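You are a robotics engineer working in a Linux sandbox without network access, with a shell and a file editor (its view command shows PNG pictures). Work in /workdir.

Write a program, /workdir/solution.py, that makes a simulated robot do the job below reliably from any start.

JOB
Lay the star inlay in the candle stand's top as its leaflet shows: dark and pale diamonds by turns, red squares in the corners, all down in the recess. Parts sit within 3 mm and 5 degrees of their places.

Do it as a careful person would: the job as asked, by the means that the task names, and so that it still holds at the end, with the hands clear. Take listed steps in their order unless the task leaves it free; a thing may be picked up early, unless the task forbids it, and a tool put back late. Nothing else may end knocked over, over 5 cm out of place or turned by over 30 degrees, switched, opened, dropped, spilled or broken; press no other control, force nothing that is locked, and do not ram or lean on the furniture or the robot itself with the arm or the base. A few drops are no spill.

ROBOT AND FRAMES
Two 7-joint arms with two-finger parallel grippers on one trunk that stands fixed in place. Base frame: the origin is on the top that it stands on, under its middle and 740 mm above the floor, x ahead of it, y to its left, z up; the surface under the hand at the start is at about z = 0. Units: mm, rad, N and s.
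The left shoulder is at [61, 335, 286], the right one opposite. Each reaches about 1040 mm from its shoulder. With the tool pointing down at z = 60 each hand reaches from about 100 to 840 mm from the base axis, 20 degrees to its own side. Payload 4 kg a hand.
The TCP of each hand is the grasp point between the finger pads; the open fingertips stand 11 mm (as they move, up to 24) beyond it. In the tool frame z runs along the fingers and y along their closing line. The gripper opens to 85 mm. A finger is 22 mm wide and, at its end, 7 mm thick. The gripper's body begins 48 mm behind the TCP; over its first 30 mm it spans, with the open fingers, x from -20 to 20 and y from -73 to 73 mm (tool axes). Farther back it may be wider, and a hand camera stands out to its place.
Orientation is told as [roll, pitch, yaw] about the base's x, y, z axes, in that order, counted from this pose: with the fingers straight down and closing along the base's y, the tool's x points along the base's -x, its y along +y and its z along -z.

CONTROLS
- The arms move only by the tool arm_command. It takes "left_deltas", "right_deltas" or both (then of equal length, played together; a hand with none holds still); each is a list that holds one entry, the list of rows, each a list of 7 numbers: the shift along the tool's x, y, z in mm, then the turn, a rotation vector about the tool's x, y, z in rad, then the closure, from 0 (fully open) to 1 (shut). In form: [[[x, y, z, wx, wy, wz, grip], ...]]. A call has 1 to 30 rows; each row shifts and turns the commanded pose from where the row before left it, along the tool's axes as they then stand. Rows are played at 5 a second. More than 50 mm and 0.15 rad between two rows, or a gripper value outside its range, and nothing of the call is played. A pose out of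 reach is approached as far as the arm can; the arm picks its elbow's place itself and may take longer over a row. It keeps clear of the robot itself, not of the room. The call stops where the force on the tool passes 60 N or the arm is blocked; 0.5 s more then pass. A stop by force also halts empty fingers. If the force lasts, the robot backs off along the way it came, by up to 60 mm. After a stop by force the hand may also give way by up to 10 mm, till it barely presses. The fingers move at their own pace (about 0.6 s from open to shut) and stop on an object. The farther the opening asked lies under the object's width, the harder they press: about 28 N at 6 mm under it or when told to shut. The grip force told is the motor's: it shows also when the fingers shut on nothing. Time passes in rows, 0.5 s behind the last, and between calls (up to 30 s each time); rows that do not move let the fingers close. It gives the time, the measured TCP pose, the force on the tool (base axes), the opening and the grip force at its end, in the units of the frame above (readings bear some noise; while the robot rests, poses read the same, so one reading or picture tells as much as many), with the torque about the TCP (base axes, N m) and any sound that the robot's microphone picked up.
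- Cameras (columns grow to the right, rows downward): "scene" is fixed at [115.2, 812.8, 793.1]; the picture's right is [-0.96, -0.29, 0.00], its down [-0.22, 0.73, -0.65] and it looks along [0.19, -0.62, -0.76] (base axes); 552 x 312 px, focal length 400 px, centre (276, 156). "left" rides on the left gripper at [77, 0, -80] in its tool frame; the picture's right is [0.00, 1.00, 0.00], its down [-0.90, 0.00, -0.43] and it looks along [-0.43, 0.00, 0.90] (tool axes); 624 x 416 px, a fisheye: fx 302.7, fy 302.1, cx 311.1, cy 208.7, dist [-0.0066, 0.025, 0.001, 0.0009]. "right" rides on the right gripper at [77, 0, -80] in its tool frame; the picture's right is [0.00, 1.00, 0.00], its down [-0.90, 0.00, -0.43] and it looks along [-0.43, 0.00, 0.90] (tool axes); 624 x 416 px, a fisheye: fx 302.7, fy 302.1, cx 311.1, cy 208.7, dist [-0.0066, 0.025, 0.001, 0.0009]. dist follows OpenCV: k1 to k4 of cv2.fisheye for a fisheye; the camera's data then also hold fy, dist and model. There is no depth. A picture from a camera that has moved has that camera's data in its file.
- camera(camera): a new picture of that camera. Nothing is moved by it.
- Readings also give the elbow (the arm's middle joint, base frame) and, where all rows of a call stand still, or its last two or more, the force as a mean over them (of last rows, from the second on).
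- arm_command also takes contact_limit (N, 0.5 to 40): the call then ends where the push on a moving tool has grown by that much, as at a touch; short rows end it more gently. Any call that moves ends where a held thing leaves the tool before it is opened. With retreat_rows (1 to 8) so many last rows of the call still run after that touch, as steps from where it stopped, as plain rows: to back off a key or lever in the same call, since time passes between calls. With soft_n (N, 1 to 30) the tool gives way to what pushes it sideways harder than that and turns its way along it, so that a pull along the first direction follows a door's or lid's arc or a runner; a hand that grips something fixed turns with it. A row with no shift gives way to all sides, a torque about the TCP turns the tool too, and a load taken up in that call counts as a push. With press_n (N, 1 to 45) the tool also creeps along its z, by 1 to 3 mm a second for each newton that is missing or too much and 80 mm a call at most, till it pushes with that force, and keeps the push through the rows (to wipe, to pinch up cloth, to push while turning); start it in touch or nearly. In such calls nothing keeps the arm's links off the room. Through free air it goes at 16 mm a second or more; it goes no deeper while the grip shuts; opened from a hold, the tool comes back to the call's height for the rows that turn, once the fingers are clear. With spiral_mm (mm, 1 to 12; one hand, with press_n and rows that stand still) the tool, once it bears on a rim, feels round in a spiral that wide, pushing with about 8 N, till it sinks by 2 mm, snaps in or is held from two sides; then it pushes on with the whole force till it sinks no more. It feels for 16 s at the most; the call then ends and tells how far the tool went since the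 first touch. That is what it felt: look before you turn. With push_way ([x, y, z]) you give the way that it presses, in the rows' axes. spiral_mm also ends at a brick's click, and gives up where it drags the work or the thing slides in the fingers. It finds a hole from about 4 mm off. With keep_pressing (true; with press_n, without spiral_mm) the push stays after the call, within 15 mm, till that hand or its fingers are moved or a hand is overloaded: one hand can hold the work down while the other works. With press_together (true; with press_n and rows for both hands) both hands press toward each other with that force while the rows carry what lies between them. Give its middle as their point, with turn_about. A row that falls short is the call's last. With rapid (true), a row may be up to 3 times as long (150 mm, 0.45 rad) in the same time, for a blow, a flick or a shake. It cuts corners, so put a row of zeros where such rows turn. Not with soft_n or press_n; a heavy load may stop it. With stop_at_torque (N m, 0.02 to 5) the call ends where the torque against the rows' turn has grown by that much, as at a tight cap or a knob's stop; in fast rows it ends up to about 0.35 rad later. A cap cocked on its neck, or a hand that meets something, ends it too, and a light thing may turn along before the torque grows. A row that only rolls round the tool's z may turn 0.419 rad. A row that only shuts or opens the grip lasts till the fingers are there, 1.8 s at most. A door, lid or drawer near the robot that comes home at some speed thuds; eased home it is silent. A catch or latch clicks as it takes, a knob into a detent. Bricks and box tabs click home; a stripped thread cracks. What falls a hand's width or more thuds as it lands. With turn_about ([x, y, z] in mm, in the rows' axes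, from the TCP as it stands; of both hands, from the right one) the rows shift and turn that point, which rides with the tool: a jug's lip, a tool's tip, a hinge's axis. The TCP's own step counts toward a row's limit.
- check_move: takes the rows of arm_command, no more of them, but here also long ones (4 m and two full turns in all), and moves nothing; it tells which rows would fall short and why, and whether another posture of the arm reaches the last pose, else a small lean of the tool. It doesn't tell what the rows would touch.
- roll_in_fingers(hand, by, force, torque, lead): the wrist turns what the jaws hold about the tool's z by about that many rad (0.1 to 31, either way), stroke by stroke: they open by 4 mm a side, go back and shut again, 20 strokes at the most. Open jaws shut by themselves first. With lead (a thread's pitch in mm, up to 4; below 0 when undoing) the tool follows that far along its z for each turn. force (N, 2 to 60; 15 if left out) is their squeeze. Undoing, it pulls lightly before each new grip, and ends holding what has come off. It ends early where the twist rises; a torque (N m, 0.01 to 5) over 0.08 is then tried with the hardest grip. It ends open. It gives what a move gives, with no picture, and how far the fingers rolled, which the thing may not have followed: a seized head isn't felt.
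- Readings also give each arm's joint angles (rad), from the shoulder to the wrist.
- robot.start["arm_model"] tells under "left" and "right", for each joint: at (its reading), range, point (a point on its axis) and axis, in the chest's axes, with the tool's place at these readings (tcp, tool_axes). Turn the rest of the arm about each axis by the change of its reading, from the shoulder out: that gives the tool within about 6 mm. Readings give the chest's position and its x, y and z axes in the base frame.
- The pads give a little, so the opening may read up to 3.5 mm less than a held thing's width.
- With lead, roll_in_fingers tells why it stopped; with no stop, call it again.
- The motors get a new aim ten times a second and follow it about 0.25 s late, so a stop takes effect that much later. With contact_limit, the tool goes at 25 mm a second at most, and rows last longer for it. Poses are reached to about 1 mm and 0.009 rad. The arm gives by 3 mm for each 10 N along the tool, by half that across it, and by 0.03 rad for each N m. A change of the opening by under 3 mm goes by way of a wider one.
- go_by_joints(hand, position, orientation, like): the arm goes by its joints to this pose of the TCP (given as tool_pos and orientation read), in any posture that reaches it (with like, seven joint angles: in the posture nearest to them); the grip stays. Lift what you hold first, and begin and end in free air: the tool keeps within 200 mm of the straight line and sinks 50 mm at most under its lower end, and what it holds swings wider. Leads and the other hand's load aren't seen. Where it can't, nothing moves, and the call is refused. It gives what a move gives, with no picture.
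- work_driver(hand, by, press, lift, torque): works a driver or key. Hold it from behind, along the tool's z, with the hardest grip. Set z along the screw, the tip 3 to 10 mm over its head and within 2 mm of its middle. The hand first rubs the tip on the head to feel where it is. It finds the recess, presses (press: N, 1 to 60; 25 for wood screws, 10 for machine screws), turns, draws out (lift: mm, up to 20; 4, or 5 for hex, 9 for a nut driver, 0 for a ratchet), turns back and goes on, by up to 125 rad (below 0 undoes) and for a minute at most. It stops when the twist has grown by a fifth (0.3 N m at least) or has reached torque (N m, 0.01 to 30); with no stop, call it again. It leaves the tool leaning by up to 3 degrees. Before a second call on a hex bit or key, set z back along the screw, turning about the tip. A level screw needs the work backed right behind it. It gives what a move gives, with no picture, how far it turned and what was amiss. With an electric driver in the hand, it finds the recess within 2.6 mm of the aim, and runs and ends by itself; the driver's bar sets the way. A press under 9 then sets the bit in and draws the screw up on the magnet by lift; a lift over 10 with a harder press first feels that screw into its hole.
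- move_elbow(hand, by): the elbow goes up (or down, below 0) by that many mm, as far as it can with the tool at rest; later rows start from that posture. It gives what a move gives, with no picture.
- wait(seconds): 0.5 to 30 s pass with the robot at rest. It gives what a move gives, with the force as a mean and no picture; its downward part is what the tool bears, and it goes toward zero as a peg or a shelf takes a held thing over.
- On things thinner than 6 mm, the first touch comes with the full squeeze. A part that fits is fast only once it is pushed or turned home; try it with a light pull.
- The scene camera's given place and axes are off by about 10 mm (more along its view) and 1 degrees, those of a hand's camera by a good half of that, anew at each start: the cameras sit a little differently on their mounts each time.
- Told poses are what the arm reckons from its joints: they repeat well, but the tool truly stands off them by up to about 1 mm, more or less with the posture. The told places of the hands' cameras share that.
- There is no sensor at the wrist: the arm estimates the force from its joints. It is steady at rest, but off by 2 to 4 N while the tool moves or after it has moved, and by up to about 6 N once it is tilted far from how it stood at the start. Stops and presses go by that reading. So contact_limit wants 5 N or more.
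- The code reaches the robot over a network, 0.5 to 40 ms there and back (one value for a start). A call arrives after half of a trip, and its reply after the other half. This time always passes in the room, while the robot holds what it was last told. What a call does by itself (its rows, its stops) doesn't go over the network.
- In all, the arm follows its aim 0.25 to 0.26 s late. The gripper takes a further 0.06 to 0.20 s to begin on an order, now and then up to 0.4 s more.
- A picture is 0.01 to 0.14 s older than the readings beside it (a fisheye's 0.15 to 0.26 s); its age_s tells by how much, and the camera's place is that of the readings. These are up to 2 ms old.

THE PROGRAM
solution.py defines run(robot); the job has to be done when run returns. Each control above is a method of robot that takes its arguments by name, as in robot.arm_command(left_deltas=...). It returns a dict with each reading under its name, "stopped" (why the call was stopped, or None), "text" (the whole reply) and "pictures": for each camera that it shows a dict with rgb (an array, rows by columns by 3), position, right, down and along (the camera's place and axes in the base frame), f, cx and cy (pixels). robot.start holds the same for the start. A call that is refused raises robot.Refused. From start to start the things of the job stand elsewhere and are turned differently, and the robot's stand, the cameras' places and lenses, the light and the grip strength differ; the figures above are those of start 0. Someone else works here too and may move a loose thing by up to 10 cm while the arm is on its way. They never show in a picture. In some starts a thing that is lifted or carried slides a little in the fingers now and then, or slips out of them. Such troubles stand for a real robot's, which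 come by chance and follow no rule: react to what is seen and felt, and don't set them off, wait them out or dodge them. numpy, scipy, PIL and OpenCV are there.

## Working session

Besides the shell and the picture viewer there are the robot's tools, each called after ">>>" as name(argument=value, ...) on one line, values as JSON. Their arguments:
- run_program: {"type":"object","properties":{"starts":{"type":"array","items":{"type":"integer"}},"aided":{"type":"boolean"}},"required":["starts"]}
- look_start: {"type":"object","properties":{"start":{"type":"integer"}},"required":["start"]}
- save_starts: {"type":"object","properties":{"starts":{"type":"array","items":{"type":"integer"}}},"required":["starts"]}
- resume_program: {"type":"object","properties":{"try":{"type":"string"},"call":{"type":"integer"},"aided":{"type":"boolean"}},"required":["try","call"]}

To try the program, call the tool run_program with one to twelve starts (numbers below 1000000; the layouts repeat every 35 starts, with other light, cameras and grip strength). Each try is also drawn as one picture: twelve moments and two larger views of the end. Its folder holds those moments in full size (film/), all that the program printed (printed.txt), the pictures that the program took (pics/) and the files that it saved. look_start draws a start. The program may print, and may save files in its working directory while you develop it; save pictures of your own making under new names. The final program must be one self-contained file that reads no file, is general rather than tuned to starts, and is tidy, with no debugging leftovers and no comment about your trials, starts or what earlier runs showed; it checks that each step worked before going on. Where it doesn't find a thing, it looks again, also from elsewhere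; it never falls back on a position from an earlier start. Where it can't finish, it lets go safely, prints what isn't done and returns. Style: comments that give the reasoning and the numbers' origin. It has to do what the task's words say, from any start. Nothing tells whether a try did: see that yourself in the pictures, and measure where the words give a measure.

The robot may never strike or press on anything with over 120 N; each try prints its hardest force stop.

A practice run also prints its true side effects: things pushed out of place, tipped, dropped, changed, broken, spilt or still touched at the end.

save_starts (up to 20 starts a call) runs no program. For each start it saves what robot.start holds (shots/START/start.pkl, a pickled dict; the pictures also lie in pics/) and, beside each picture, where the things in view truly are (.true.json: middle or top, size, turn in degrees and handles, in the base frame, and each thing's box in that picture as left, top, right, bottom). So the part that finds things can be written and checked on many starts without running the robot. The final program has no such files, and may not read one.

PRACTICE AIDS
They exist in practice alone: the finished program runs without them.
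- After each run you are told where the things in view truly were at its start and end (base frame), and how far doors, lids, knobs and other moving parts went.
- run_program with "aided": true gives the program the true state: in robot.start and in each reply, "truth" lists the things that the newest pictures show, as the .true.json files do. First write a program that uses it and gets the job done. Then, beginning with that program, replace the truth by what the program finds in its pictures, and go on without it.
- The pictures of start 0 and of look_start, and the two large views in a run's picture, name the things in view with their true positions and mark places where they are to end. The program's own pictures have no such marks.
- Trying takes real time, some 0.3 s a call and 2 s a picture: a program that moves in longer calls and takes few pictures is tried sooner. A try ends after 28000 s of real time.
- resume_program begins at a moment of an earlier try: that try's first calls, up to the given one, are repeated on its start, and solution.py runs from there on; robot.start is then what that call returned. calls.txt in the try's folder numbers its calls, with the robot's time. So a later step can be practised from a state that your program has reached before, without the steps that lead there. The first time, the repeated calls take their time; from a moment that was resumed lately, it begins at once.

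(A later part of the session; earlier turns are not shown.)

```bash
cd /workdir && ls && ls dev dev/src && wc -l dev/src/*.py && tail -40 solution.py
```

```text
dev
pics
runs
shots
solution.py
start0
view
dev:
build.py
camlib.py
e1.py
e2.py
e3.py
e4.py
e5.py
e6.py
ed.py
explib.py
lib.py
log.py
mkres.py
mont.py
plot.py
show.py
src
src_012
sum.sh
summ.py
summ2.py
t1.py
t10.py
t11.py
t12.py
t13.py
t14.py
t15.py
t16.py
t17.py
t18.py
t19.py
t2.py
t20.py
t21.py
t22.py
t23.py
t24.py
t25.py
t26.py
t3.py
t4.py
t5.py
t6.py
t7.py
t8.py
t9.py
x_d1.py
x_d2.py
x_p3.py
x_p8.py
x_res.py
x_survey.py

dev/src:
a_geometry.py
b_vision.py
c_arm.py
d_hand.py
e_room.py
f_grips.py
g_work.py
h_job.py
   166 dev/src/a_geometry.py
   561 dev/src/b_vision.py
   115 dev/src/c_arm.py
   124 dev/src/d_hand.py
   165 dev/src/e_room.py
   148 dev/src/f_grips.py
   316 dev/src/g_work.py
   697 dev/src/h_job.py
  2292 total
def _pre(s, view, slot):
    _S.update(fits=[]); kind, P = SLOTS[slot]; _S['exp'] = step_between(P, nearest_alike(s.laid[slot], kind, P))
_wrap(Work, 'confirm_laid', lambda s, r, view, slot: _p('  LAID', slot, r, 'exp', _S['exp'][:2], '%.1f' % np.degrees(_S['exp'][5]), '|', _offs(s, slot)), _pre)
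_wrap(Work, 'fit_fallen', lambda s, r, views, kind, guess, eye: _p('  fallen', kind, _f(guess), '->', _f(r.T), 's%.2f n%d' % (r.support, r.count)))
_wrap(Work, 'find_fallen', lambda s, r, *a: _p('  FOUND missing', s.missing(), ' '.join('%s%s%s' % (p.kind[0], 'R' * p.rough, _f(p.T)) for p in s.loose if p.rough or s.on_top(p.T) or tilt_of(p.T) > .02)))
_fs = fit_standing
def fit_standing(views, kind, *a):
    r = _fs(views, kind, *a); _p('  standing', kind, '%.2f' % r[0], r[1] is not None and _f(r[1])); return r
_wrap(Job, 'coax', lambda s, r, part, goal: _p('  COAXED %.2f' % r, s.hand.reading[s.hand.side + '_force'], s.hand.reading['text'][:150].replace('\n', ' ')), lambda s, part, goal: _p('COAX', part.kind, _f(inverse(s.work.top) @ part.T), '->', _f(goal)))
for _n in ('recover', 'put_aside', 'inspect', 'seek', 'examine'):
    _wrap(Job, _n, None, lambda s, *a, _n=_n: _p(_n.upper(), *(a if _n == 'examine' else ())))
def _snap(s, *a):
    w = s.work; _S.setdefault('snaps', []).append(dict(t=_t(), top=w.top.copy(), laid={k: T.copy() for k, T in w.laid.items()}, loose=[(p.kind, p.T.copy()) for p in w.loose], felt=set(w.felt), across=list(s.across), mishaps=list(s.mishaps), held=s.held is not None))
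_wrap(Job, 'step', None, _snap); _wrap(Job, 'recover', None, _snap)
def run(robot):
    t0 = time.process_time()
    for c in ('left', 'right', 'scene'):
        if c not in robot.start['pictures']: robot.start['pictures'].update(robot.camera(camera=c)['pictures'])
    job = _S['job'] = Job(robot)
    try: globals().get('DEV_RUN', Job.run)(job)
    except Exception: traceback.print_exc(file=__import__('sys').stdout)
    vs = _S['views']
    L = job.hand.lens
    pickle.dump(dict(views=vs, snaps=_S.get('snaps'), side=job.hand.side, lens=(L.told, L.dist, L.told_mount, L.change), height=np.int16(job.room.height), green=job.room.green, top=job.work.top, laid=job.work.laid,
                     loose=[(p.kind, p.T) for p in job.work.loose]), open('log.pkl', 'wb'))
    print('END t=%.0f cpu=%.0f laid %d views %d mem %d' % (_t(), time.process_time() - t0, len(job.work.laid), len(vs), __import__('resource').getrusage(0).ru_maxrss // 1024))


MOST_TROUBLES = 5
def DEV_RUN(job):
    import zlib, base64
    Z = pickle.loads(zlib.decompress(base64.b64decode(b'eJztnQt8FOW5xnchEBFKsUS0ikI5IjmWIAIeS6HZFZRKUuIC1nq8lGswKHeCwlEUUS7RrRUdtcjPliOiFUUREZEjmRRF7RGkWq0opRRaKKLctVRu6U5CyCbZncvO933PzO7z/59DadzMzPe8z8sGKDIj69ETpweqmK7lRoODNeM/GpeOn6BF24ybMnbCtC5DRoyfVNxl7JQxpaOHTZo0bJoWbTFkUvGI8eMml06aMqJUe0SLNql6pRbNHjey+iWPaIWBWVrf4HBtjjZIyy0MFmYVZs3WSrKjTUaWTptQbHxSo1E/0MrmVv/zxtFgb62oqKigMkbVN4WBUm14Wd8ZL0Q+6Xq4cl9oxMC+s55fNyrUesn1ezbsKNBzz+3Uv0XfKeGNj+aXVbw1Ss/Z8tl843W/6DqvfPpdl4dufO7wqs2hkvC64d/8vefBglDx/NUP/vTWy/X7O/36xInY65p1n1LZeuVl4YAp+0Na7DGiWWOGjR5pJFMYKGla0sw4W0nzuidrHXvWFeOuPHvvsZ+HPt38XOhY5T597sION7507ED+1MvnPPTVLf3DB2d27h37eGjDnTf32B973SsLVzS557LzQ6tWdZw48MH+4aG5LbYs6Xm+flH4yRmd1h7I//7r1x+rjL3+n/P0N9sG2tt61sKg2RMOPvSdT1+MPVnoscOvfdh4pl56zrbzVndvr89Y3/aOpe/3rwgPOTA09vHQI6vO2GK87pXTWt532un/zO+6+uP3nn2+fzjcY1nndT3b6/e9Xfnkvh1f5d/25DtHjSe879pDHbXKdvaesJHZE26dPTXrndgVT7z2xSe7u96lb/z54b8NPPs8/arfd5j7/Ef9KxbeOO/+z7veFbriN/2yjddVRlbdMf/sbP26rm93OvpG/4rV/4pO2ZV3Xuj9GWuvWLSkaWhRu85VGWpTstcvtPuEjc2ecMIrf2xlNOgXvVpeWtn72lD3Vc/sLZvYLLSwfMhP5g3oHx7/9NR2x3tfq5+5M/sM43W3njX1aM6RLP3Yjg96/mx9/wrt1yXXfzi1mb7mH8Mm9D6QFep14f4TxhO+lbus4OsTNp8wy+wJz/rL7FbFd+wJ7b5gaM/btm/Suz61t/RX7U+U/3X/Y9O+OK1POL/Hj4yPhwoufqvqdTvPatn+hUt3lA/Nnnpvl6mdw68+90CvAdsq8+c++M2Cj76rl7fKr6g0njD3iRvuv9NuD5uYPWHLRavb/PaKT/QL1t3UcvTGPfrm0a/cOebhlnrFD3YMHTnn4opRX/+sRezjof2hY+cYr3t6+8grr1jbJqSVL5gTer1PeO22P73Yb+05+poDTTe9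++fD5XcPaXXceMIx0de+XGJ3ytlmT9iz8/NbBvX9NNStdMwT60btCW3/rOLNV9vtyl94+u37ZvfrEr5nV2/j43rH8z6tet21Gwu01pOOlOd+s3T92Cf7VFy5rfvwbt8+Xr5j0vT8Po8/Xd6123tVGY47eJZ+3GaGU6JNxowfP7lYuyn2Y3JW7IfWWzWzRy5remzRirv26M3HZv9+zLBNoYvvLTy32fPL9cJp7y/4dPHUcPdw31H/6LEs1HfiQ892GbhIP7FUu/D1z/fp//PA8q3f7XVtxRsDV0ybM32Tfv23O1Yc/+Ue/eN+H2/v9NGs0OH/2DqzYOfFth55thbNmjBsTLHpgx4tLV5wX/bG0DnNz731meb79KsWr1jTdcMl+l+WXPHG5BemhX/0+VW3xT4eWrDp2F7jdWs6vPPM7ofb6Rsijdqt3HtXeO/W3c1GHuwUen/osS/Wr+yif/DOT3YZ2a6pyP7W15X/afNBS4pMd+iG7y2Obt8XWrzuxZfaLHtVH7sur+2I/VvLL/3mi603XTc6/Mf75j8b+3jowCNHf2O8bunT1w1fWdhBv+xPY3f9dGjfih+22vhE2xu+yp/1cq+rf9ixQ6i89e+OGM/4r90XfzZE0DN+XXZw+Tm/2h1a8P2dszut36af1Xrr4KXXXBUaPOb2N4LDRoZXTr1nUO76baHBRUseN163ad7UxudH8vXg1Uf/PHbJ7eF9b84eeVC7TL+g+OwXNrQvCF22+eFuxjNu/q+7z2iddZGQZ+y9eNSJj+7dpze5/LmBj3d/W5/48fCiF37bUl96b+e8p3ZPCk9eMXpk7OOhP0TvP2C87uj+x/uVPtZZ/92hLYeW9+oWLj1z63duWvVV+S2PrTxvyx15+otHrj5oPOOytuVznj5mN8fiaNNhIyaNnzw5tkrR7LGjJ5cMm1D1/WCp9uPLN2woNl48JfY+Xzxuspab4Dyzqk7TvrvBF5PCT8yPse3kf06cHB5l0OaWsHG35J/dr+OURk+cdode9Vnz54eOPXfgwwHDI6GH37v7Kn36gFCSz67KslXdr5dKchJ+tbTs+P9llX/83/rVbdtpr+78Ut/bo9ntj0zbrH/ZtcPmh/oMDhcuf22O8RXIN/OuWTp15U366osG/aFkcYdQQGv5/3/N2aJHypZHFq0aoL90+j0P/DL2eZsPtp24aueXoc4Xbm+59fPBFXbSbniC02P/5d6yvpG752743o/POKT/fffYl6e3CITPDI7KHdxrdeh///Zy53bt79Lfzj70raVzpoY++aTN4wNbzNTfvC7w5qHXO+q7Pzht25iXvtZvuebVkXuf2q03v+SCMx8cOE437laqRZuWFI++uaQ0wQ85RwasDVZnN7qbRXZ9do1rHCgIUkoppZRSSimllFJKKaWUUkoppZRSSimllFJKKaWUUkoppZRSSimllFJKKaWUUkoppZRSSimllFJKKaWUUkoppZRSSimllFJKKaWUUkoppZRSSimllFJKKaWUUkoppTQ1AwH0E1CaHlbvkvFtICHJPt7wdbVXcXp363ugU6JUhvZ2yxv4+/nRk6beFN1LZ/j/BA2pfw50I6hqke1zTjqcoT4NT4DuBFUrpnepkh6nsALdCapedOfs4/8T2AHdB4ozJ2DoZZI/O/rJRILuAVVlw3lX76B3NzHPtJ3opxMHuhlUjcnm7eUtzMuQLUR3g6rQ3sSNznsJqx1Mly1Et4PK197U8wI1egWrDeQOUv9od+7e2kPrHUyPLUS3g6owlcnj9zDCHaRpZKqzV93HeCJVJn8245+mA+huUDWmOntkz+3sYDpsIbobVI2pTj8SQDbdfAeNp0M9lUjQ3aBqdDN/3B5a/YwQ8Egnf1yICPwdVXQ3qCrFNEBY8WzhtR2Mv7e4H5PQzaCqFNcBYeWzxPpXRtU9S8N7z5R2ZZquimuBoPJZ4p33wUR35w5Sp4rrgaDy2WBmlYmewfi4OhLnIOYJ0L2gKhXXBCHlswl+B+XmgG4FVam4Lojonn0SvRvi3wVFJYFuBVWruC647559Eu2gurvLzgHdCapWcW1w3z1neHUH3f/vatGdoGoV1wfX1XPIzDpPp+6+8pNAd4KqVlQj3DbPL8hPAt0IqlqrRuTY7ITb5vkF+UmgG0HVK6YTbpvnF+Qnge4DVa+YVrhtnl+QnwS6DxShF5rnF+QngW4DlWmyGbtvhtve+Ql7Kcu7PvWvZhN31w23rfMXqaQs7vrUz8prh/sr+w95SaB7QmUqpx/ur+pX5CSBbgmVqYyGiLimvxGdBLolVK6iekLkge4IlSu6X8QadEeobNENI1agG0Jli24YsQLdECpfdMeIOeh+UPmiO0bMQfeDyhfdMWIOuh9UheiWETPQ7aAqRLeMmIFuB1Uj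umckOehuUDWie0aSg+4GVSO6ZyQ56G5QVaKbRpKBbgZVJbppJBnoZlBVoptGkoFuBlUlumkkGehmUDWie0aSg+4GVWOi2eec0vibS2qt+xnx/8R4LRENuhtUhYkmn1NnB+O3MPFn1fxTIhp0O6h8E0/e6Q5GYnILZYDuB5Vv4slb72DdzzReF6mSiAXdDyrbZJOvu4GJd7AgGDn5mprXcwfFg24IlWvyyce/D+adfCdMfI34V3IHxYPuCJVrsrnH71+i97+G1rxnzlRZz4wA3REqU7PJN9xC82vl8VdGJYFuCZWn+eTr76D19biDckD3hMrTfPLOvxq1c1XiHHRPqCytJp9oB2u2sPr3IFK9MnEGuilUjnZmn3gLDSOnTPXaxD7orlA5Wk8+p47JttC4ViQQLxENuitUhvZmb7aDeXHvgtxBuaDbQsXrrAFm74R5J/83opFTH+OviooH3Rcq2tR6UHcHAwneF/n7ErJAN4aKFt0o4hR0Y6ho0Y0yyOF7pgPQjaFiRffJIIdfuzoC3RkqWnSj6v9ckliBbgwVLbpRDX99h5iDbgwVLbpRBtxBJ6AbQ0WLblQ13D/7oBtDxYruE3EOujNUrOg+EeegO0NFim4TSQV0a6g40V0iqYHuDXUnuj/EPegOUTei20NEgG4RTV10d5zA3y9MDrpH1I3G/NANsiZ+87iFDUG3iIoR3SMzuIPmoLtDxYnuUjJq9y6HX48mAN0bKlZ0nxJR/32QO1gXdGeoWNF9SgS/FjUH3RkqWnSjElGzedzARKAbQ51oPS90n5LBr0GTg24Vta+diWHbRFIB3Stq1/rzqv0bdOu/hvgLdLOoPetPLf5vsU78GuIX0N2idkw8u/pbqLY5RBTodlE7ms8wR01ViCTQ7aLWojtCZIJuF7UjuiVELuh+UWvRHSFyQfeLWovuCJENumHUSnRDiHzQHaPmovtB5IPuGDUX3Q8iG3TDqJXohhC5oPtFrUQ3hMgG3TBqJbohRDbohlEr0Q0hskE3jFqJbgiRDbph1Ep0Q4hs0A2jVqIbQmSDbhi1Et0QIht0w6iV6IYQ2aAbRq1EN4TIBt0waiW6IUQ26IZRK9ENIbJBN4xaiW4IkQ26YdRKdEOIbNANo1aiG0Jkg24YtRLdECIbdMOoleiGENmgG0atRDeEyAbdMGpmoonlnNT4u8QiMfNOWfM51d+r/WeRU/+f6Ht5db6Xd+p7XqXm5AaRKv0OumU0mYmmVbt91TsXObVDDT8/crKhZveYGbA2YOsVDV8li5ofJ6qte893Y9o5U32rrxQxUSboptHENpxU/f0zNNsy8+2r1uifk6d6N2BfOVhtoBirr2a+0zXP4P5rBnTXaEMbTinR/lVrZ9PEaXTSzTncUncDIxYbmMr5nPw4I2oLVU6QWttwQjkmG+htXRUzIcnfBUVsoF1r3y1rt9AN6DlRw2TT8e/+mZ0qVZx8HSrzXPFfs4r4+SJ6TtQw8Wxq/65d/+1f8lOlirOfCco9WfzPG7mD6WGiydT9264zfQdnVu1d/DtQ/X1Ts301xm+h218DRs+JGtafSqK/bd6PuiznScx+1RN1sro7yPdB/1t/JtzAGsx/3wF5OnHvhOg50WrrziMdNlDEDnp3A+vuoDvQc6LVpuMsRO2g9/av2tot5A6mg+k4CRE7mPj3zNEnq1bUOyH6HDR9db+DxlW8uoHxT+b+lJTKUMwO1t1C9JnqKuarUfQpaPoqZge9un/xz+b+lJTKUOwOok+TWO4g9bLud9DZn6xCyB2kXtb9DqJPYEfuIPWqIv7sOfoMdnT/Tog+AU1f3W8h+gT25Psg9aquV9An7eQOUq+aKTvo9qTop6fpq/sdtPr3wnlF7iD1ptxB7iDFKmYH/bCF3EHqTbmD3EGKVcQOos+g4qTop6fpq/sdRJ9AzUnRT0/T0TxBf2sM+hx2zYxTUr8pYgf98m825g5SbypqB72/h9xB6j3FfC3KHaQ0NWs2hzvIHaQYxe4g+jTWcgepd8wJxOuW2iuhz2Uud5B6STk76O095A5SL8kd5A5SrKL2jztIaeqK2UD/dDVdz0X9qZh981Nb0/NU1J+K2DM/tjU9T0X9qZhd81tT0/dk1I9Wt0rE1vmtnZlxSkrTQ24epZRSSimllFJKKaWUUkoppZRSSimllFJKKaWUUkoppZRSSimllFJKKaWUUkoppZRSSimllFJKKaWUUkoppZRSSimllFJKKaWUUkoppZRSSimllFJKKaWUUkqrfbQwUI1Wqg2PNrl5UnHxOK2kaUmzwsAsraT5HG2QllsYLDwyYG1wtlbSKtpo+CVa2dzqDzeOBu/UioqKCipjVH1TGIhdpaxP6WvBACGEEEIIIYQQQgghhBBCCCGEEEIIIYQQQggh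hBBCCCGEEEIIIYQQQgghhBBCCCHE0/BfGuYHgsb/BWuJ//6pj1W9JNmnN/gMtQfIbBJMSwCSr4+Ly3tICVj6BOvdqe4dMwyJucq9Q+2dGt4yo5CWq/RbmN0ys5Aep5QbmN8yI5EYp9hL27plphCUtSwN7yMfhbl5hgbnlpamsAs7uGcGkPDgktIUc1ln90x7kh1dSpoiLur0nulP0rPLSNP9NZ3fM+0xObz4NN1eMZV7pj/yEhd9vdTumf6Yn15wmm4HlMo90x6r44uM082lUrxlBmB9fhexC7pQ0PanS43Kq9gIwE3u7i8TdPDp8mLyMLYScJO8sKukcsuMwFYE7rJP/RoOf5NRSkCex1YGbtMXcg3Hd8wUbIWQUvzuf83c4QUkJeR1bKWQSvxBpz8IWo3E4cszB1sppDQAt/9rJ6fPICshr2MrhpQmEHc1V59s9yLyMvI2tnJIaQLGxez/fNx6II4/IVOwE0RKI3CJ44eQnpRXsROEnBk5HIjjT8gYbCQhZ0YOB+L4EzIGG1FIGZEFjh9CQVRexX14MnD8ECqi8hDxJ7YMQ8J8bJDgkR29Pr2pe3CLNAROxQnJH9nW69McR3GIGEdKpP7IGYCDPETMImUcPAQiRiBCs5OK7YeAZQlCdvDqQSeqGnTe4kEnqhx04MJBB6ocdODCQQeqHnTiokHnqR504qJB56kedOKiQecJAB25YNBxAkBHLhh0nAjQmYsFnSYCdOZiQaeJAJ25WNBpQkCHLhR0mBDQoQsFHSYEdOhCQYcJAR26UNBhIkBnLhZ0mgiSnj7+Q6iBOEZxeF7A5PBxH4dMIxWU5wfH7PDxH0dMIxVU54fH9PBxH4eMIwUUx4fHxuE5QS9j//CggThGUXCewf7ZURNxiprcPIODw2Pm4RxFyXkEJ4eHjCMFFEXnERwcHjKNVFCVnSdwdHjENFJBUXaewNnp1c8iNVSl5wUcHR4wi9RQlZ4HcHZ65ZNIFWX5wXEYgNIpuEFlhlCsM/DGH8F2DCBLDOigpYEOVhlConJ/EfGgg1WFqKTcX0c02FwVIiopAZmLBZqqSkQlJSBzsUBTVYmoqNxfRzDYWBUiJisBVxENOlhVoHOWBzpZVaBzlgc6WUWgY5YIOlo1oFOWCTpb2aDzlQ86Ycmg41UAOmK5SIxMyqVTAZuwdILik675I07CL5wi6IhVIDqx2m+9ADpdNYhNLOipP5+GzlYVIhM7mZu4S7oCnawqRCZW+60XQCerDJGReWmA6TpBx39zisPMRF7OJYB0FdDwYOic5QEJWDYNz4WOWSKQhCXT8GjQiCUDi1keCU4Hi1cByKglUf+EkFzVgY5bPOhEFYOOWwLoSFWDzls86ERVg85bPOhElYMOXDjoQNWDTlw06DzVg05cNOg8lYMOXDjoQFWDzls46ECVgw5cOOhAlYMOXDjoQJWDDlw46ECVgw5cOOhAlYMOXDjoQJWDDlw46ECVgw5cOOhAlYMOXDjoQJWDDlw46ECVgw5cOOhAlYMOXDjoQJWDDlw46ECVgw5cOOhAlYMOXDjoQJWDDlw46ECVgw5cOOhAlYMOXDDJD2bnpKKDVfIH1URHCEXEsRKMPqU/fpH6Ezj8F3C4uJHnkH4oTK4ZM0EVR8IsRmZMUM2BOEEpKDwOZIAZNUGFt1IYagZNUOGtPDPAdJqgynspTTRTJqjwVorzTPsJBtSdw4MDTJMJqrsTJygDdYeATDADfhRVB3fQ73AH/Q530O9wgn6HE/Q7nKDfgUyQX8mIhDvocyA7yAkKhBP0O5yg3+EE/Q4n6Hc4Qb/DCfodTtDvcIJ+hxP0O5yg3+EEfQ8n6Hc4Qb/DCfodTtDvcIL+xmp+nKDHsR6glFQ5QTHYH5/gWJW2JX1xNj+xsXKCQoDNjxMUhb2/klnazTnBdITDI4QQQgghhBBCCCGEEEIIIYQQQgghhBBCCCGEEEIIIYQQQgghhBBCCCGEEEJIjEdLTn5HK9WGR7Mmjx5ZrEWzxhSPKtWiTYYXjxtRopU0LWlWGJillTSfow3ScguDhY1j/6VVtNGoHlrZ3OqPNS7JKSoqKqiMUfVNYSB2ubK+LaJXzg+337djzYxVB9YYd5jS5d9omfgE')));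 S = Z['S']
    h = job.hand = job.hands[Z['side'] == 'right']; h.lens.told_mount = Z['lens'][2]; h.lens.correct(Z['lens'][3]); h.lens.bench_tone = Z['bench']; h.calibrated = True
    job.room.height = np.float64(Z['height']); job.room.green = Z['green']; job.room.layers = None; w = job.work; w.felt = S.get('felt', set())
    w.top, w.laid, w.loose = S['top'], S['laid'], [Part(k, T) for k, T in S['loose']]
    job.across, job.mishaps = S['across'], S['mishaps']; job.examined = max(0, len(job.mishaps) - 1)
    job.choose_hand = lambda place: None
    job.mishaps.append(np.array([380., -50, 60])); Job.next_kind = lambda s, f=Job.next_kind: None if len(s.work.laid) > 7 else f(s); w.loose = [p for p in w.loose if p.kind != 'dark']
    job.recover()
    job.run()
```

>>> resume_program(try="021_start2", call=459)

```text
start 2: the program ran to its end; ended at 1054 s after 188 calls; force stops 0; side effects: none; picture: runs/022_start2/film.png
truly, at the start (base frame, mm): candle stand top middle [340.0, 195.0, 14.0], turned -90.0 degrees; walnut diamond middle [233.0, 450.0, 7.0], turned 6.0 degrees; holly diamond middle [164.0, 379.0, 7.0], turned 34.0 degrees; walnut diamond middle [348.0, 413.0, 7.0], turned 96.0 degrees; holly diamond middle [411.0, 496.0, 7.0], turned -104.0 degrees; walnut diamond middle [118.0, 31.0, 7.0], turned -1.0 degrees; holly diamond middle [205.0, -38.0, 7.0], turned -175.0 degrees; walnut diamond middle [305.0, -74.0, 7.0], turned 20.0 degrees; holly diamond middle [304.0, 20.0, 7.0], turned 170.0 degrees; padauk square middle [521.0, 469.0, 7.0], turned -153.0 degrees; padauk square middle [434.0, 399.0, 7.0], turned -78.0 degrees; padauk square middle [453.0, 26.0, 7.0], turned 155.0 degrees; padauk square middle [490.0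, -119.0, 7.0], turned -7.0 degrees; inlay leaflet middle [616.0, 170.0, 133.0], turned -91.0 degrees; retaining ring middle [347.0, -165.0, 12.0], turned -90.0 degrees; fluid nozzle middle [273.0, -135.0, 11.0], turned -90.0 degrees
truly, at the end (base frame, mm): 
truly, parts that move: right pull-out support slides from 0 (shut) to 260 (open) mm: 0 at the start, 0 to 0 on the way, 0 at the end
Looking again: a spot of the bench is no longer free.
Looking again: a dark diamond has slid in the fingers.
Not laid: pale diamond, pale diamond, pale diamond, pale diamond.
END t=1054 cpu=40 laid 8 views 41 mem 181
```

```bash
cd /workdir && cat runs/022_start2/log.txt | cut -c1-220 | head -120
```

```text
 748.6 RECOVER
 750.0 INSPECT
 752.8 look 0 tool (342.8 196.9 132.6 y-123.2 t5.7) w 85.0
 757.2 look 1 tool (344.2 192.4 132.1 y174.2 t5.6) w 85.0
 762.8 look 2 tool (337.9 189.6 132.4 y79.3 t5.8) w 85.0
 762.8   top True (340.1 193.9 23.9 y-0.2 t0.1) sup 0.97 n106
 762.8   top True (339.8 193.1 23.8 y-0.2 t0.1) sup 0.97 n94
 762.8   top True (339.0 192.9 23.8 y-0.2 t0.0) sup 1.00 n98
 762.8   SLOT 0 True True col 1.0 | [ 0.41 -0.04  0.  ] [ 0.   0.  -0.2] s0.87 n52 | [0.69 0.01 0.26] [-0.1  2.6 -0.3] s0.94 n62
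 762.8   SLOT 1 True True col 1.0 | [ 0.8 -0.9 -0. ] [0. 0. 0.] s0.75 n45 | [ 1.16 -0.82  0.14] [ 0.   2.4 -0.4] s0.93 n56
 762.8   SLOT 2 True True col 1.0 | [ 0.88 -0.83 -0.  ] [ 0.  0. -0.] s0.93 n50 | [ 1.03 -1.06 -0.09] [ 1.4  1.1 -0.1] s0.98 n53
 762.8   SLOT 3 True True col 1.0 | [-0.11 -0.77 -0.  ] [0.  0.  0.1] s1.00 n54 | [-0.09 -0.8  -0.  ] [0.3 0.3 0. ] s1.00 n54
 762.8   SLOT 4 True True col 1.0 | [-0.99  0.24  0.  ] [-0.  -0.  -0.7] s0.70 n38 | [-1.85  0.55  0.71] [-5.2 -2.4 -0.7] s0.83 n50
 762.8   SLOT 6 True False col 0.8333333333333334 | [ 0.29  1.4  -0.  ] [0.  0.  0.5] s0.12 n9 | [ 0.74 -0.05 -2.57] [-1.5  9.2 -1.1] s0.29 n19
 762.8   SLOT 7 True True col 1.0 | [ 1.3  -0.45  0.  ] [0.  0.  1.4] s0.92 n55 | [ 1.09 -0.22  0.81] [2.3 0.9 0.9] s0.95 n57
 762.8   loose p(411,495,13) p(203,-39,13) p(162,379,13) p(302,18,13)
 762.8   fallen dark (309.7 198.1 37.0 y60.0 t0.0) -> (309.4 196.1 34.4 y60.1 t6.4) s0.83 n55
 762.8   FOUND missing ['dark'] d(309.4 196.1 34.4 y60.1 t6.4)
 762.8 EXAMINE [380. -50.  60.]
 773.4 look 3 tool (360.5 -61.8 144.5 y33.0 t5.7) w 85.0
 779.3 look 4 tool (391.2 -69.6 144.8 y123.2 t5.8) w 85.0
 785.6 look 5 tool (396.1 -35.4 144.4 y-134.3 t5.8) w 85.0
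 785.6   loose p(411,495,13) p(162,379,13) d(309,196,34) p(203,-38,13) p(303,18,13)
 785.6   fallen dark (402.0 -80.4 13.0 y0.0 t0.0) -> (392.8 -84.4 31.0 y7.9 t40.4) s0.35 n25
 785.6   fallen dark (396.0 -80.1 13.0 y0.0 t0.0) -> (393.6 -85.4 16.2 y-10.1 t13.1) s0.29 n19
 785.6   fallen dark (396.9 -91.0 13.0 y165.0 t0.0) -> (390.0 -86.4 12.9 y162.6 t14.2) s0.38 n18
 785.6   standing dark 0.99 (394.7 -89.1 16.5 y176.6 t89.8)
 785.6   FOUND missing [] d(309.4 196.1 34.4 y60.1 t6.4) dR(394.7 -89.1 16.5 y176.6 t89.8)
 785.6 SEEK
 785.6 PLAN dark (309.4 196.1 34.4 y60.1 t6.4) slot None cost 6.6 tilt 0 open 40 q [ 0.41  0.36  0.    2.23 -0.12  0.64 -0.97]
 798.5 look 6 tool (311.8 193.6 104.3 y-142.5 t6.5) w 40.6
 798.5   loose p(411,495,13) d(310,195,34) p(203,-38,13) p(303,18,13) d(395,-89,16) p(162,379,13)
 805.0   picked None w 29.6 34.6
 807.4 PUT_ASIDE
 811.9 look 7 tool (340.5 393.1 82.3 y-82.5 t0.2) w 29.2
 819.9 look 8 tool (341.0 394.2 81.9 y-82.5 t0.4) w 44.1
 819.9 PLAN dark (340.1 400.1 13.0 y120.1 t0.0) slot 6 cost 1.7 tilt 0 open 40 q [-0.27  0.37 -0.    2.34  0.    0.44 -2.22]
 825.7 look 9 tool (334.0 404.4 84.2 y-37.3 t0.0) w 40.2
 831.8 look 10 tool (333.7 404.6 29.1 y-37.7 t0.1) w 29.2
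 831.8   hold True moved [ 1.06 -0.49  0.02] sup 0.91 n32 at [-6.54 -0.19 16.11] bias [ 0.16 -0.14  0.01]
 831.8   picked 6 w 29.2 36.0
 839.3 look 11 tool (306.3 181.3 88.1 y-135.0 t0.1) w 29.2
 839.3   top True (339.7 193.6 23.9 y-0.1 t0.1) sup 0.99 n72
 839.3   kept 0.79
 843.0 look 12 tool (309.9 183.4 48.8 y-135.0 t0.1) w 29.2
 843.0   top True (339.9 193.5 24.2 y-0.2 t0.1) sup 1.00 n62
 843.0   kept 0.58
 846.0   settled True [ 0.2  -0.1   0.02] rot [-4.1  -4.62  1.72] F [2.0, -0.6, 0.6]
 849.9 look 13 tool (306.3 183.5 107.0 y-135.0 t0.5) w 34.7
 849.9   top True (339.6 193.6 23.8 y-0.2 t0.1) sup 1.00 n79
 849.9   LAID 6 True exp [1.28 0.04] 0.0 | [ 1.25  0.04 -0.  ] [-0.   0.  -1.2] s0.83 n20
 849.9 PLAN dark (394.7 -89.1 16.5 y176.6 t89.8) slot None cost 6.3 tilt 0 open 43 q [ 0.88  0.73  0.    1.49 -0.    0.91 -0.82]
 860.1   picked None w 13.3 39.8
 862.5 PUT_ASIDE
 862.5   via [[321.0, -107.0, 100.0], [256.0, -150.0, 93.0]]
 870.1 look 14 tool (256.0 -150.4 93.6 y97.6 t45.0) w 13.3
 870.1 TROUBLE a spot of the bench is no longer free (256.0 -150.4 93.6 y97.6 t45.0)
 870.1 RECOVER
 871.1 PUT_ASIDE
 874.0 look 15 tool (115.5 -170.6 93.7 y97.6 t45.0) w 13.3
 883.2 EXAMINE [  40. -180.    0.]
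 892.9 look 16 tool (61.5 -182.8 144.8 y176.5 t6.0) w 85.0
 892.9   via [[52.0, -77.0, 170.0], [41.0, -173.0, 146.0]]
 900.0 look 17 tool (39.5 -173.5 146.1 y80.8 t5.6) w 85.0
 906.2 look 18 tool (47.4 -179.7 146.2 y-0.7 t5.4) w 85.0
 906.2   loose p(303,18,13) p(164,379,13) p(412,496,13) d(52,-175,13) p(203,-38,13)
 906.2   FOUND missing [] 
 906.2 INSPECT
 915.2 look 19 tool (337.3 189.2 132.2 y80.0 t5.7) w 85.0
 919.7 look 20 tool (342.7 189.6 132.1 y145.4 t5.6) w 85.0
 925.8 look 21 tool (341.2 197.2 132.1 y-111.7 t5.9) w 85.0
 925.8   top True (338.9 192.8 23.8 y-0.2 t0.0) sup 0.99 n98
 925.8   top True (339.9 192.7 23.9 y-0.2 t0.0) sup 0.91 n108
 925.8   top True (340.0 193.8 23.9 y-0.1 t0.1) sup 0.98 n102
 925.8   SLOT 0 True True col 1.0 | [ 0.36 -0.03  0.  ] [-0.   0.   0.1] s0.78 n47 | [0.74 0.02 0.35] [-0.2  2.8 -0. ] s0.98 n59
 925.8   SLOT 1 True True col 1.0 | [ 0.72 -0.79  0.  ] [ 0.   0.  -0.2] s0.90 n54 | [ 0.93 -0.7   0.15] [ 0.2  1.9 -0.5] s1.00 n60
 925.8   SLOT 2 True True col 1.0 | [ 0.84 -0.9  -0.  ] [ 0.   0.  -0.1] s0.83 n50 | [ 1.01 -1.08  0.21] [ 2.   1.5 -0.4] s1.00 n60
 925.8   SLOT 3 True True col 1.0 | [-0.14 -0.83 -0.  ] [ 0.  0. -0.] s1.00 n60 | [-0.07 -0.9  -0.14] [0.5 0.4 0. ] s0.90 n54
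 925.8   SLOT 4 True True col 1.0 | [-0.69  0.52  0.  ] [-0.  -0.  -0.5] s0.62 n41 | [-0.79  0.6   0.23] [-1.9 -0.5 -0.5] s0.72 n43
 925.8   SLOT 6 True True col 1.0 | [ 1.15 -0.69 -0.  ] [0.  0.  0.7] s0.75 n45 | [ 1.03 -0.66  0.75] [ 4.4  2.5 -0.8] s0.89 n59
 925.8   SLOT 7 True True col 1.0 | [ 1.09 -0.37  0.  ] [0.  0.  1.1] s0.93 n50 | [ 0.98 -0.23  0.79] [1.5 0.9 0.8] s0.91 n49
 925.8   FOUND missing [] 
 925.8 EXAMINE [ 180. -160.    0.]
 934.9 look 22 tool (200.1 -151.5 144.7 y-153.9 t5.7) w 85.0
 940.7 look 23 tool (189.6 -180.0 144.6 y117.9 t5.9) w 85.0
 946.5 look 24 tool (159.2 -169.6 144.4 y25.4 t5.6) w 85.0
 946.5   FOUND missing [] 
 946.5 SEEK
 946.5 PLAN dark (50.6 -173.5 13.0 y118.6 t0.0) slot 5 cost 1.6 tilt 0 open 40 q [ 1.6   0.7  -0.    1.63 -0.    0.82  2.22]
 955.8 look 25 tool (45.2 -169.2 85.0 y-38.8 t0.2) w 40.6
 962.1 look 26 tool (46.4 -169.2 29.4 y-39.3 t0.1) w 29.2
 962.1   hold True moved [0.25 0.22 0.02] sup 0.94 n34 at [-7.38 -0.03 16.44] bias [ 0.01  0.03 -0.22]
 962.1   picked 5 w 29.2 33.5
 972.7 look 27 tool (329.3 224.7 88.4 y134.7 t0.3) w 29.2
 972.7   top True (339.8 193.2 24.1 y-0.1 t0.1) sup 0.96 n72
 972.7   kept 0.00
 972.7 TROUBLE a dark diamond has slid in the fingers (329.3 224.7 88.4 y134.7 t0.3)
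 972.7 RECOVER
 973.8 PUT_ASIDE
 977.9 look 28 tool (346.7 398.2 85.1 y172.3 t0.4) w 29.2
 982.6 STOP stopped in row 14 (left hand): the force on the tool changed by as much as was asked; the commanded pose now lies on the row's line, as far along as the tool got (347.8 398.6 32.4 y172.3 t0.4) [0.8, -1.1, 2.3
 987.2 look 29 tool (346.9 399.2 84.3 y172.3 t0.2) w 42.9
 987.2 INSPECT
 996.2 look 30 tool (342.5 196.8 133.2 y-114.7 t5.7) w 85.0
1001.6 look 31 tool (343.5 190.4 132.5 y159.4 t5.9) w 85.0
1007.1 look 32 tool (337.9 188.8 132.6 y71.3 t5.8) w 85.0
1007.1   top True (340.2 193.9 23.9 y-0.2 t0.1) sup 0.93 n106
1007.1   top True (339.7 193.0 23.9 y-0.2 t0.0) sup 0.98 n102
1007.1   top True (339.2 192.8 23.8 y-0.2 t0.0) sup 1.00 n100
1007.1   SLOT 0 True True col 1.0 | [0.39 0.   0.  ] [ 0.   0.  -0.2] s0.80 n48 | [0.72 0.02 0.3 ] [-0.1  2.7 -0.2] s0.92 n61
1007.1   SLOT 1 True True col 1.0 | [ 0.74 -0.78  0.  ] [ 0.   0.  -0.2] s0.90 n54 | [ 0.8  -0.61  0.33] [ 0.1  1.7 -0.4] s0.95 n57
1007.1   SLOT 2 True True col 1.0 | [ 0.79 -0.86  0.  ] [ 0.  0. -0.] s0.85 n46 | [ 1.02 -0.87  0.34] [ 1.6  1.7 -0.3] s1.00 n54
1007.1   SLOT 3 True True col 1.0 | [-0.08 -0.7  -0.  ] [ 0.   0.  -0.2] s0.98 n53 | [-0.03 -0.75 -0.01] [ 0.4  0.8 -0.3] s1.00 n54
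1007.1   SLOT 4 True True col 1.0 | [-0.95  0.4   0.  ] [-0.  -0.  -0.5] s0.66 n39 | [-1.37  0.51  0.44] [-2.8 -1.5 -0.8] s0.77 n46
1007.1   SLOT 6 True True col 1.0 | [ 1.37 -0.82 -0.  ] [0.  0.  0.9] s0.82 n54 | [ 1.04 -0.59  0.91] [ 3.9  2.9 -0.6] s0.92 n61
1007.1   SLOT 7 True True col 1.0 | [ 1.23 -0.36  0.  ] [0.  0.  1.2] s0.90 n54 | [ 1.05 -0.25  0.72] [2.1 0.8 0.9] s0.92 n55
1007.1   FOUND missing [] 
1007.1 SEEK
1007.1 PLAN dark (339.1 400.5 13.0 y-30.4 t0.0) slot 5 cost 1.9 tilt 0 open 40 q [-0.24  0.38 -0.    2.31  0.    0.46  0.38]
1017.4 look 33 tool (346.1 399.0 84.7 y172.3 t0.1) w 40.6
```

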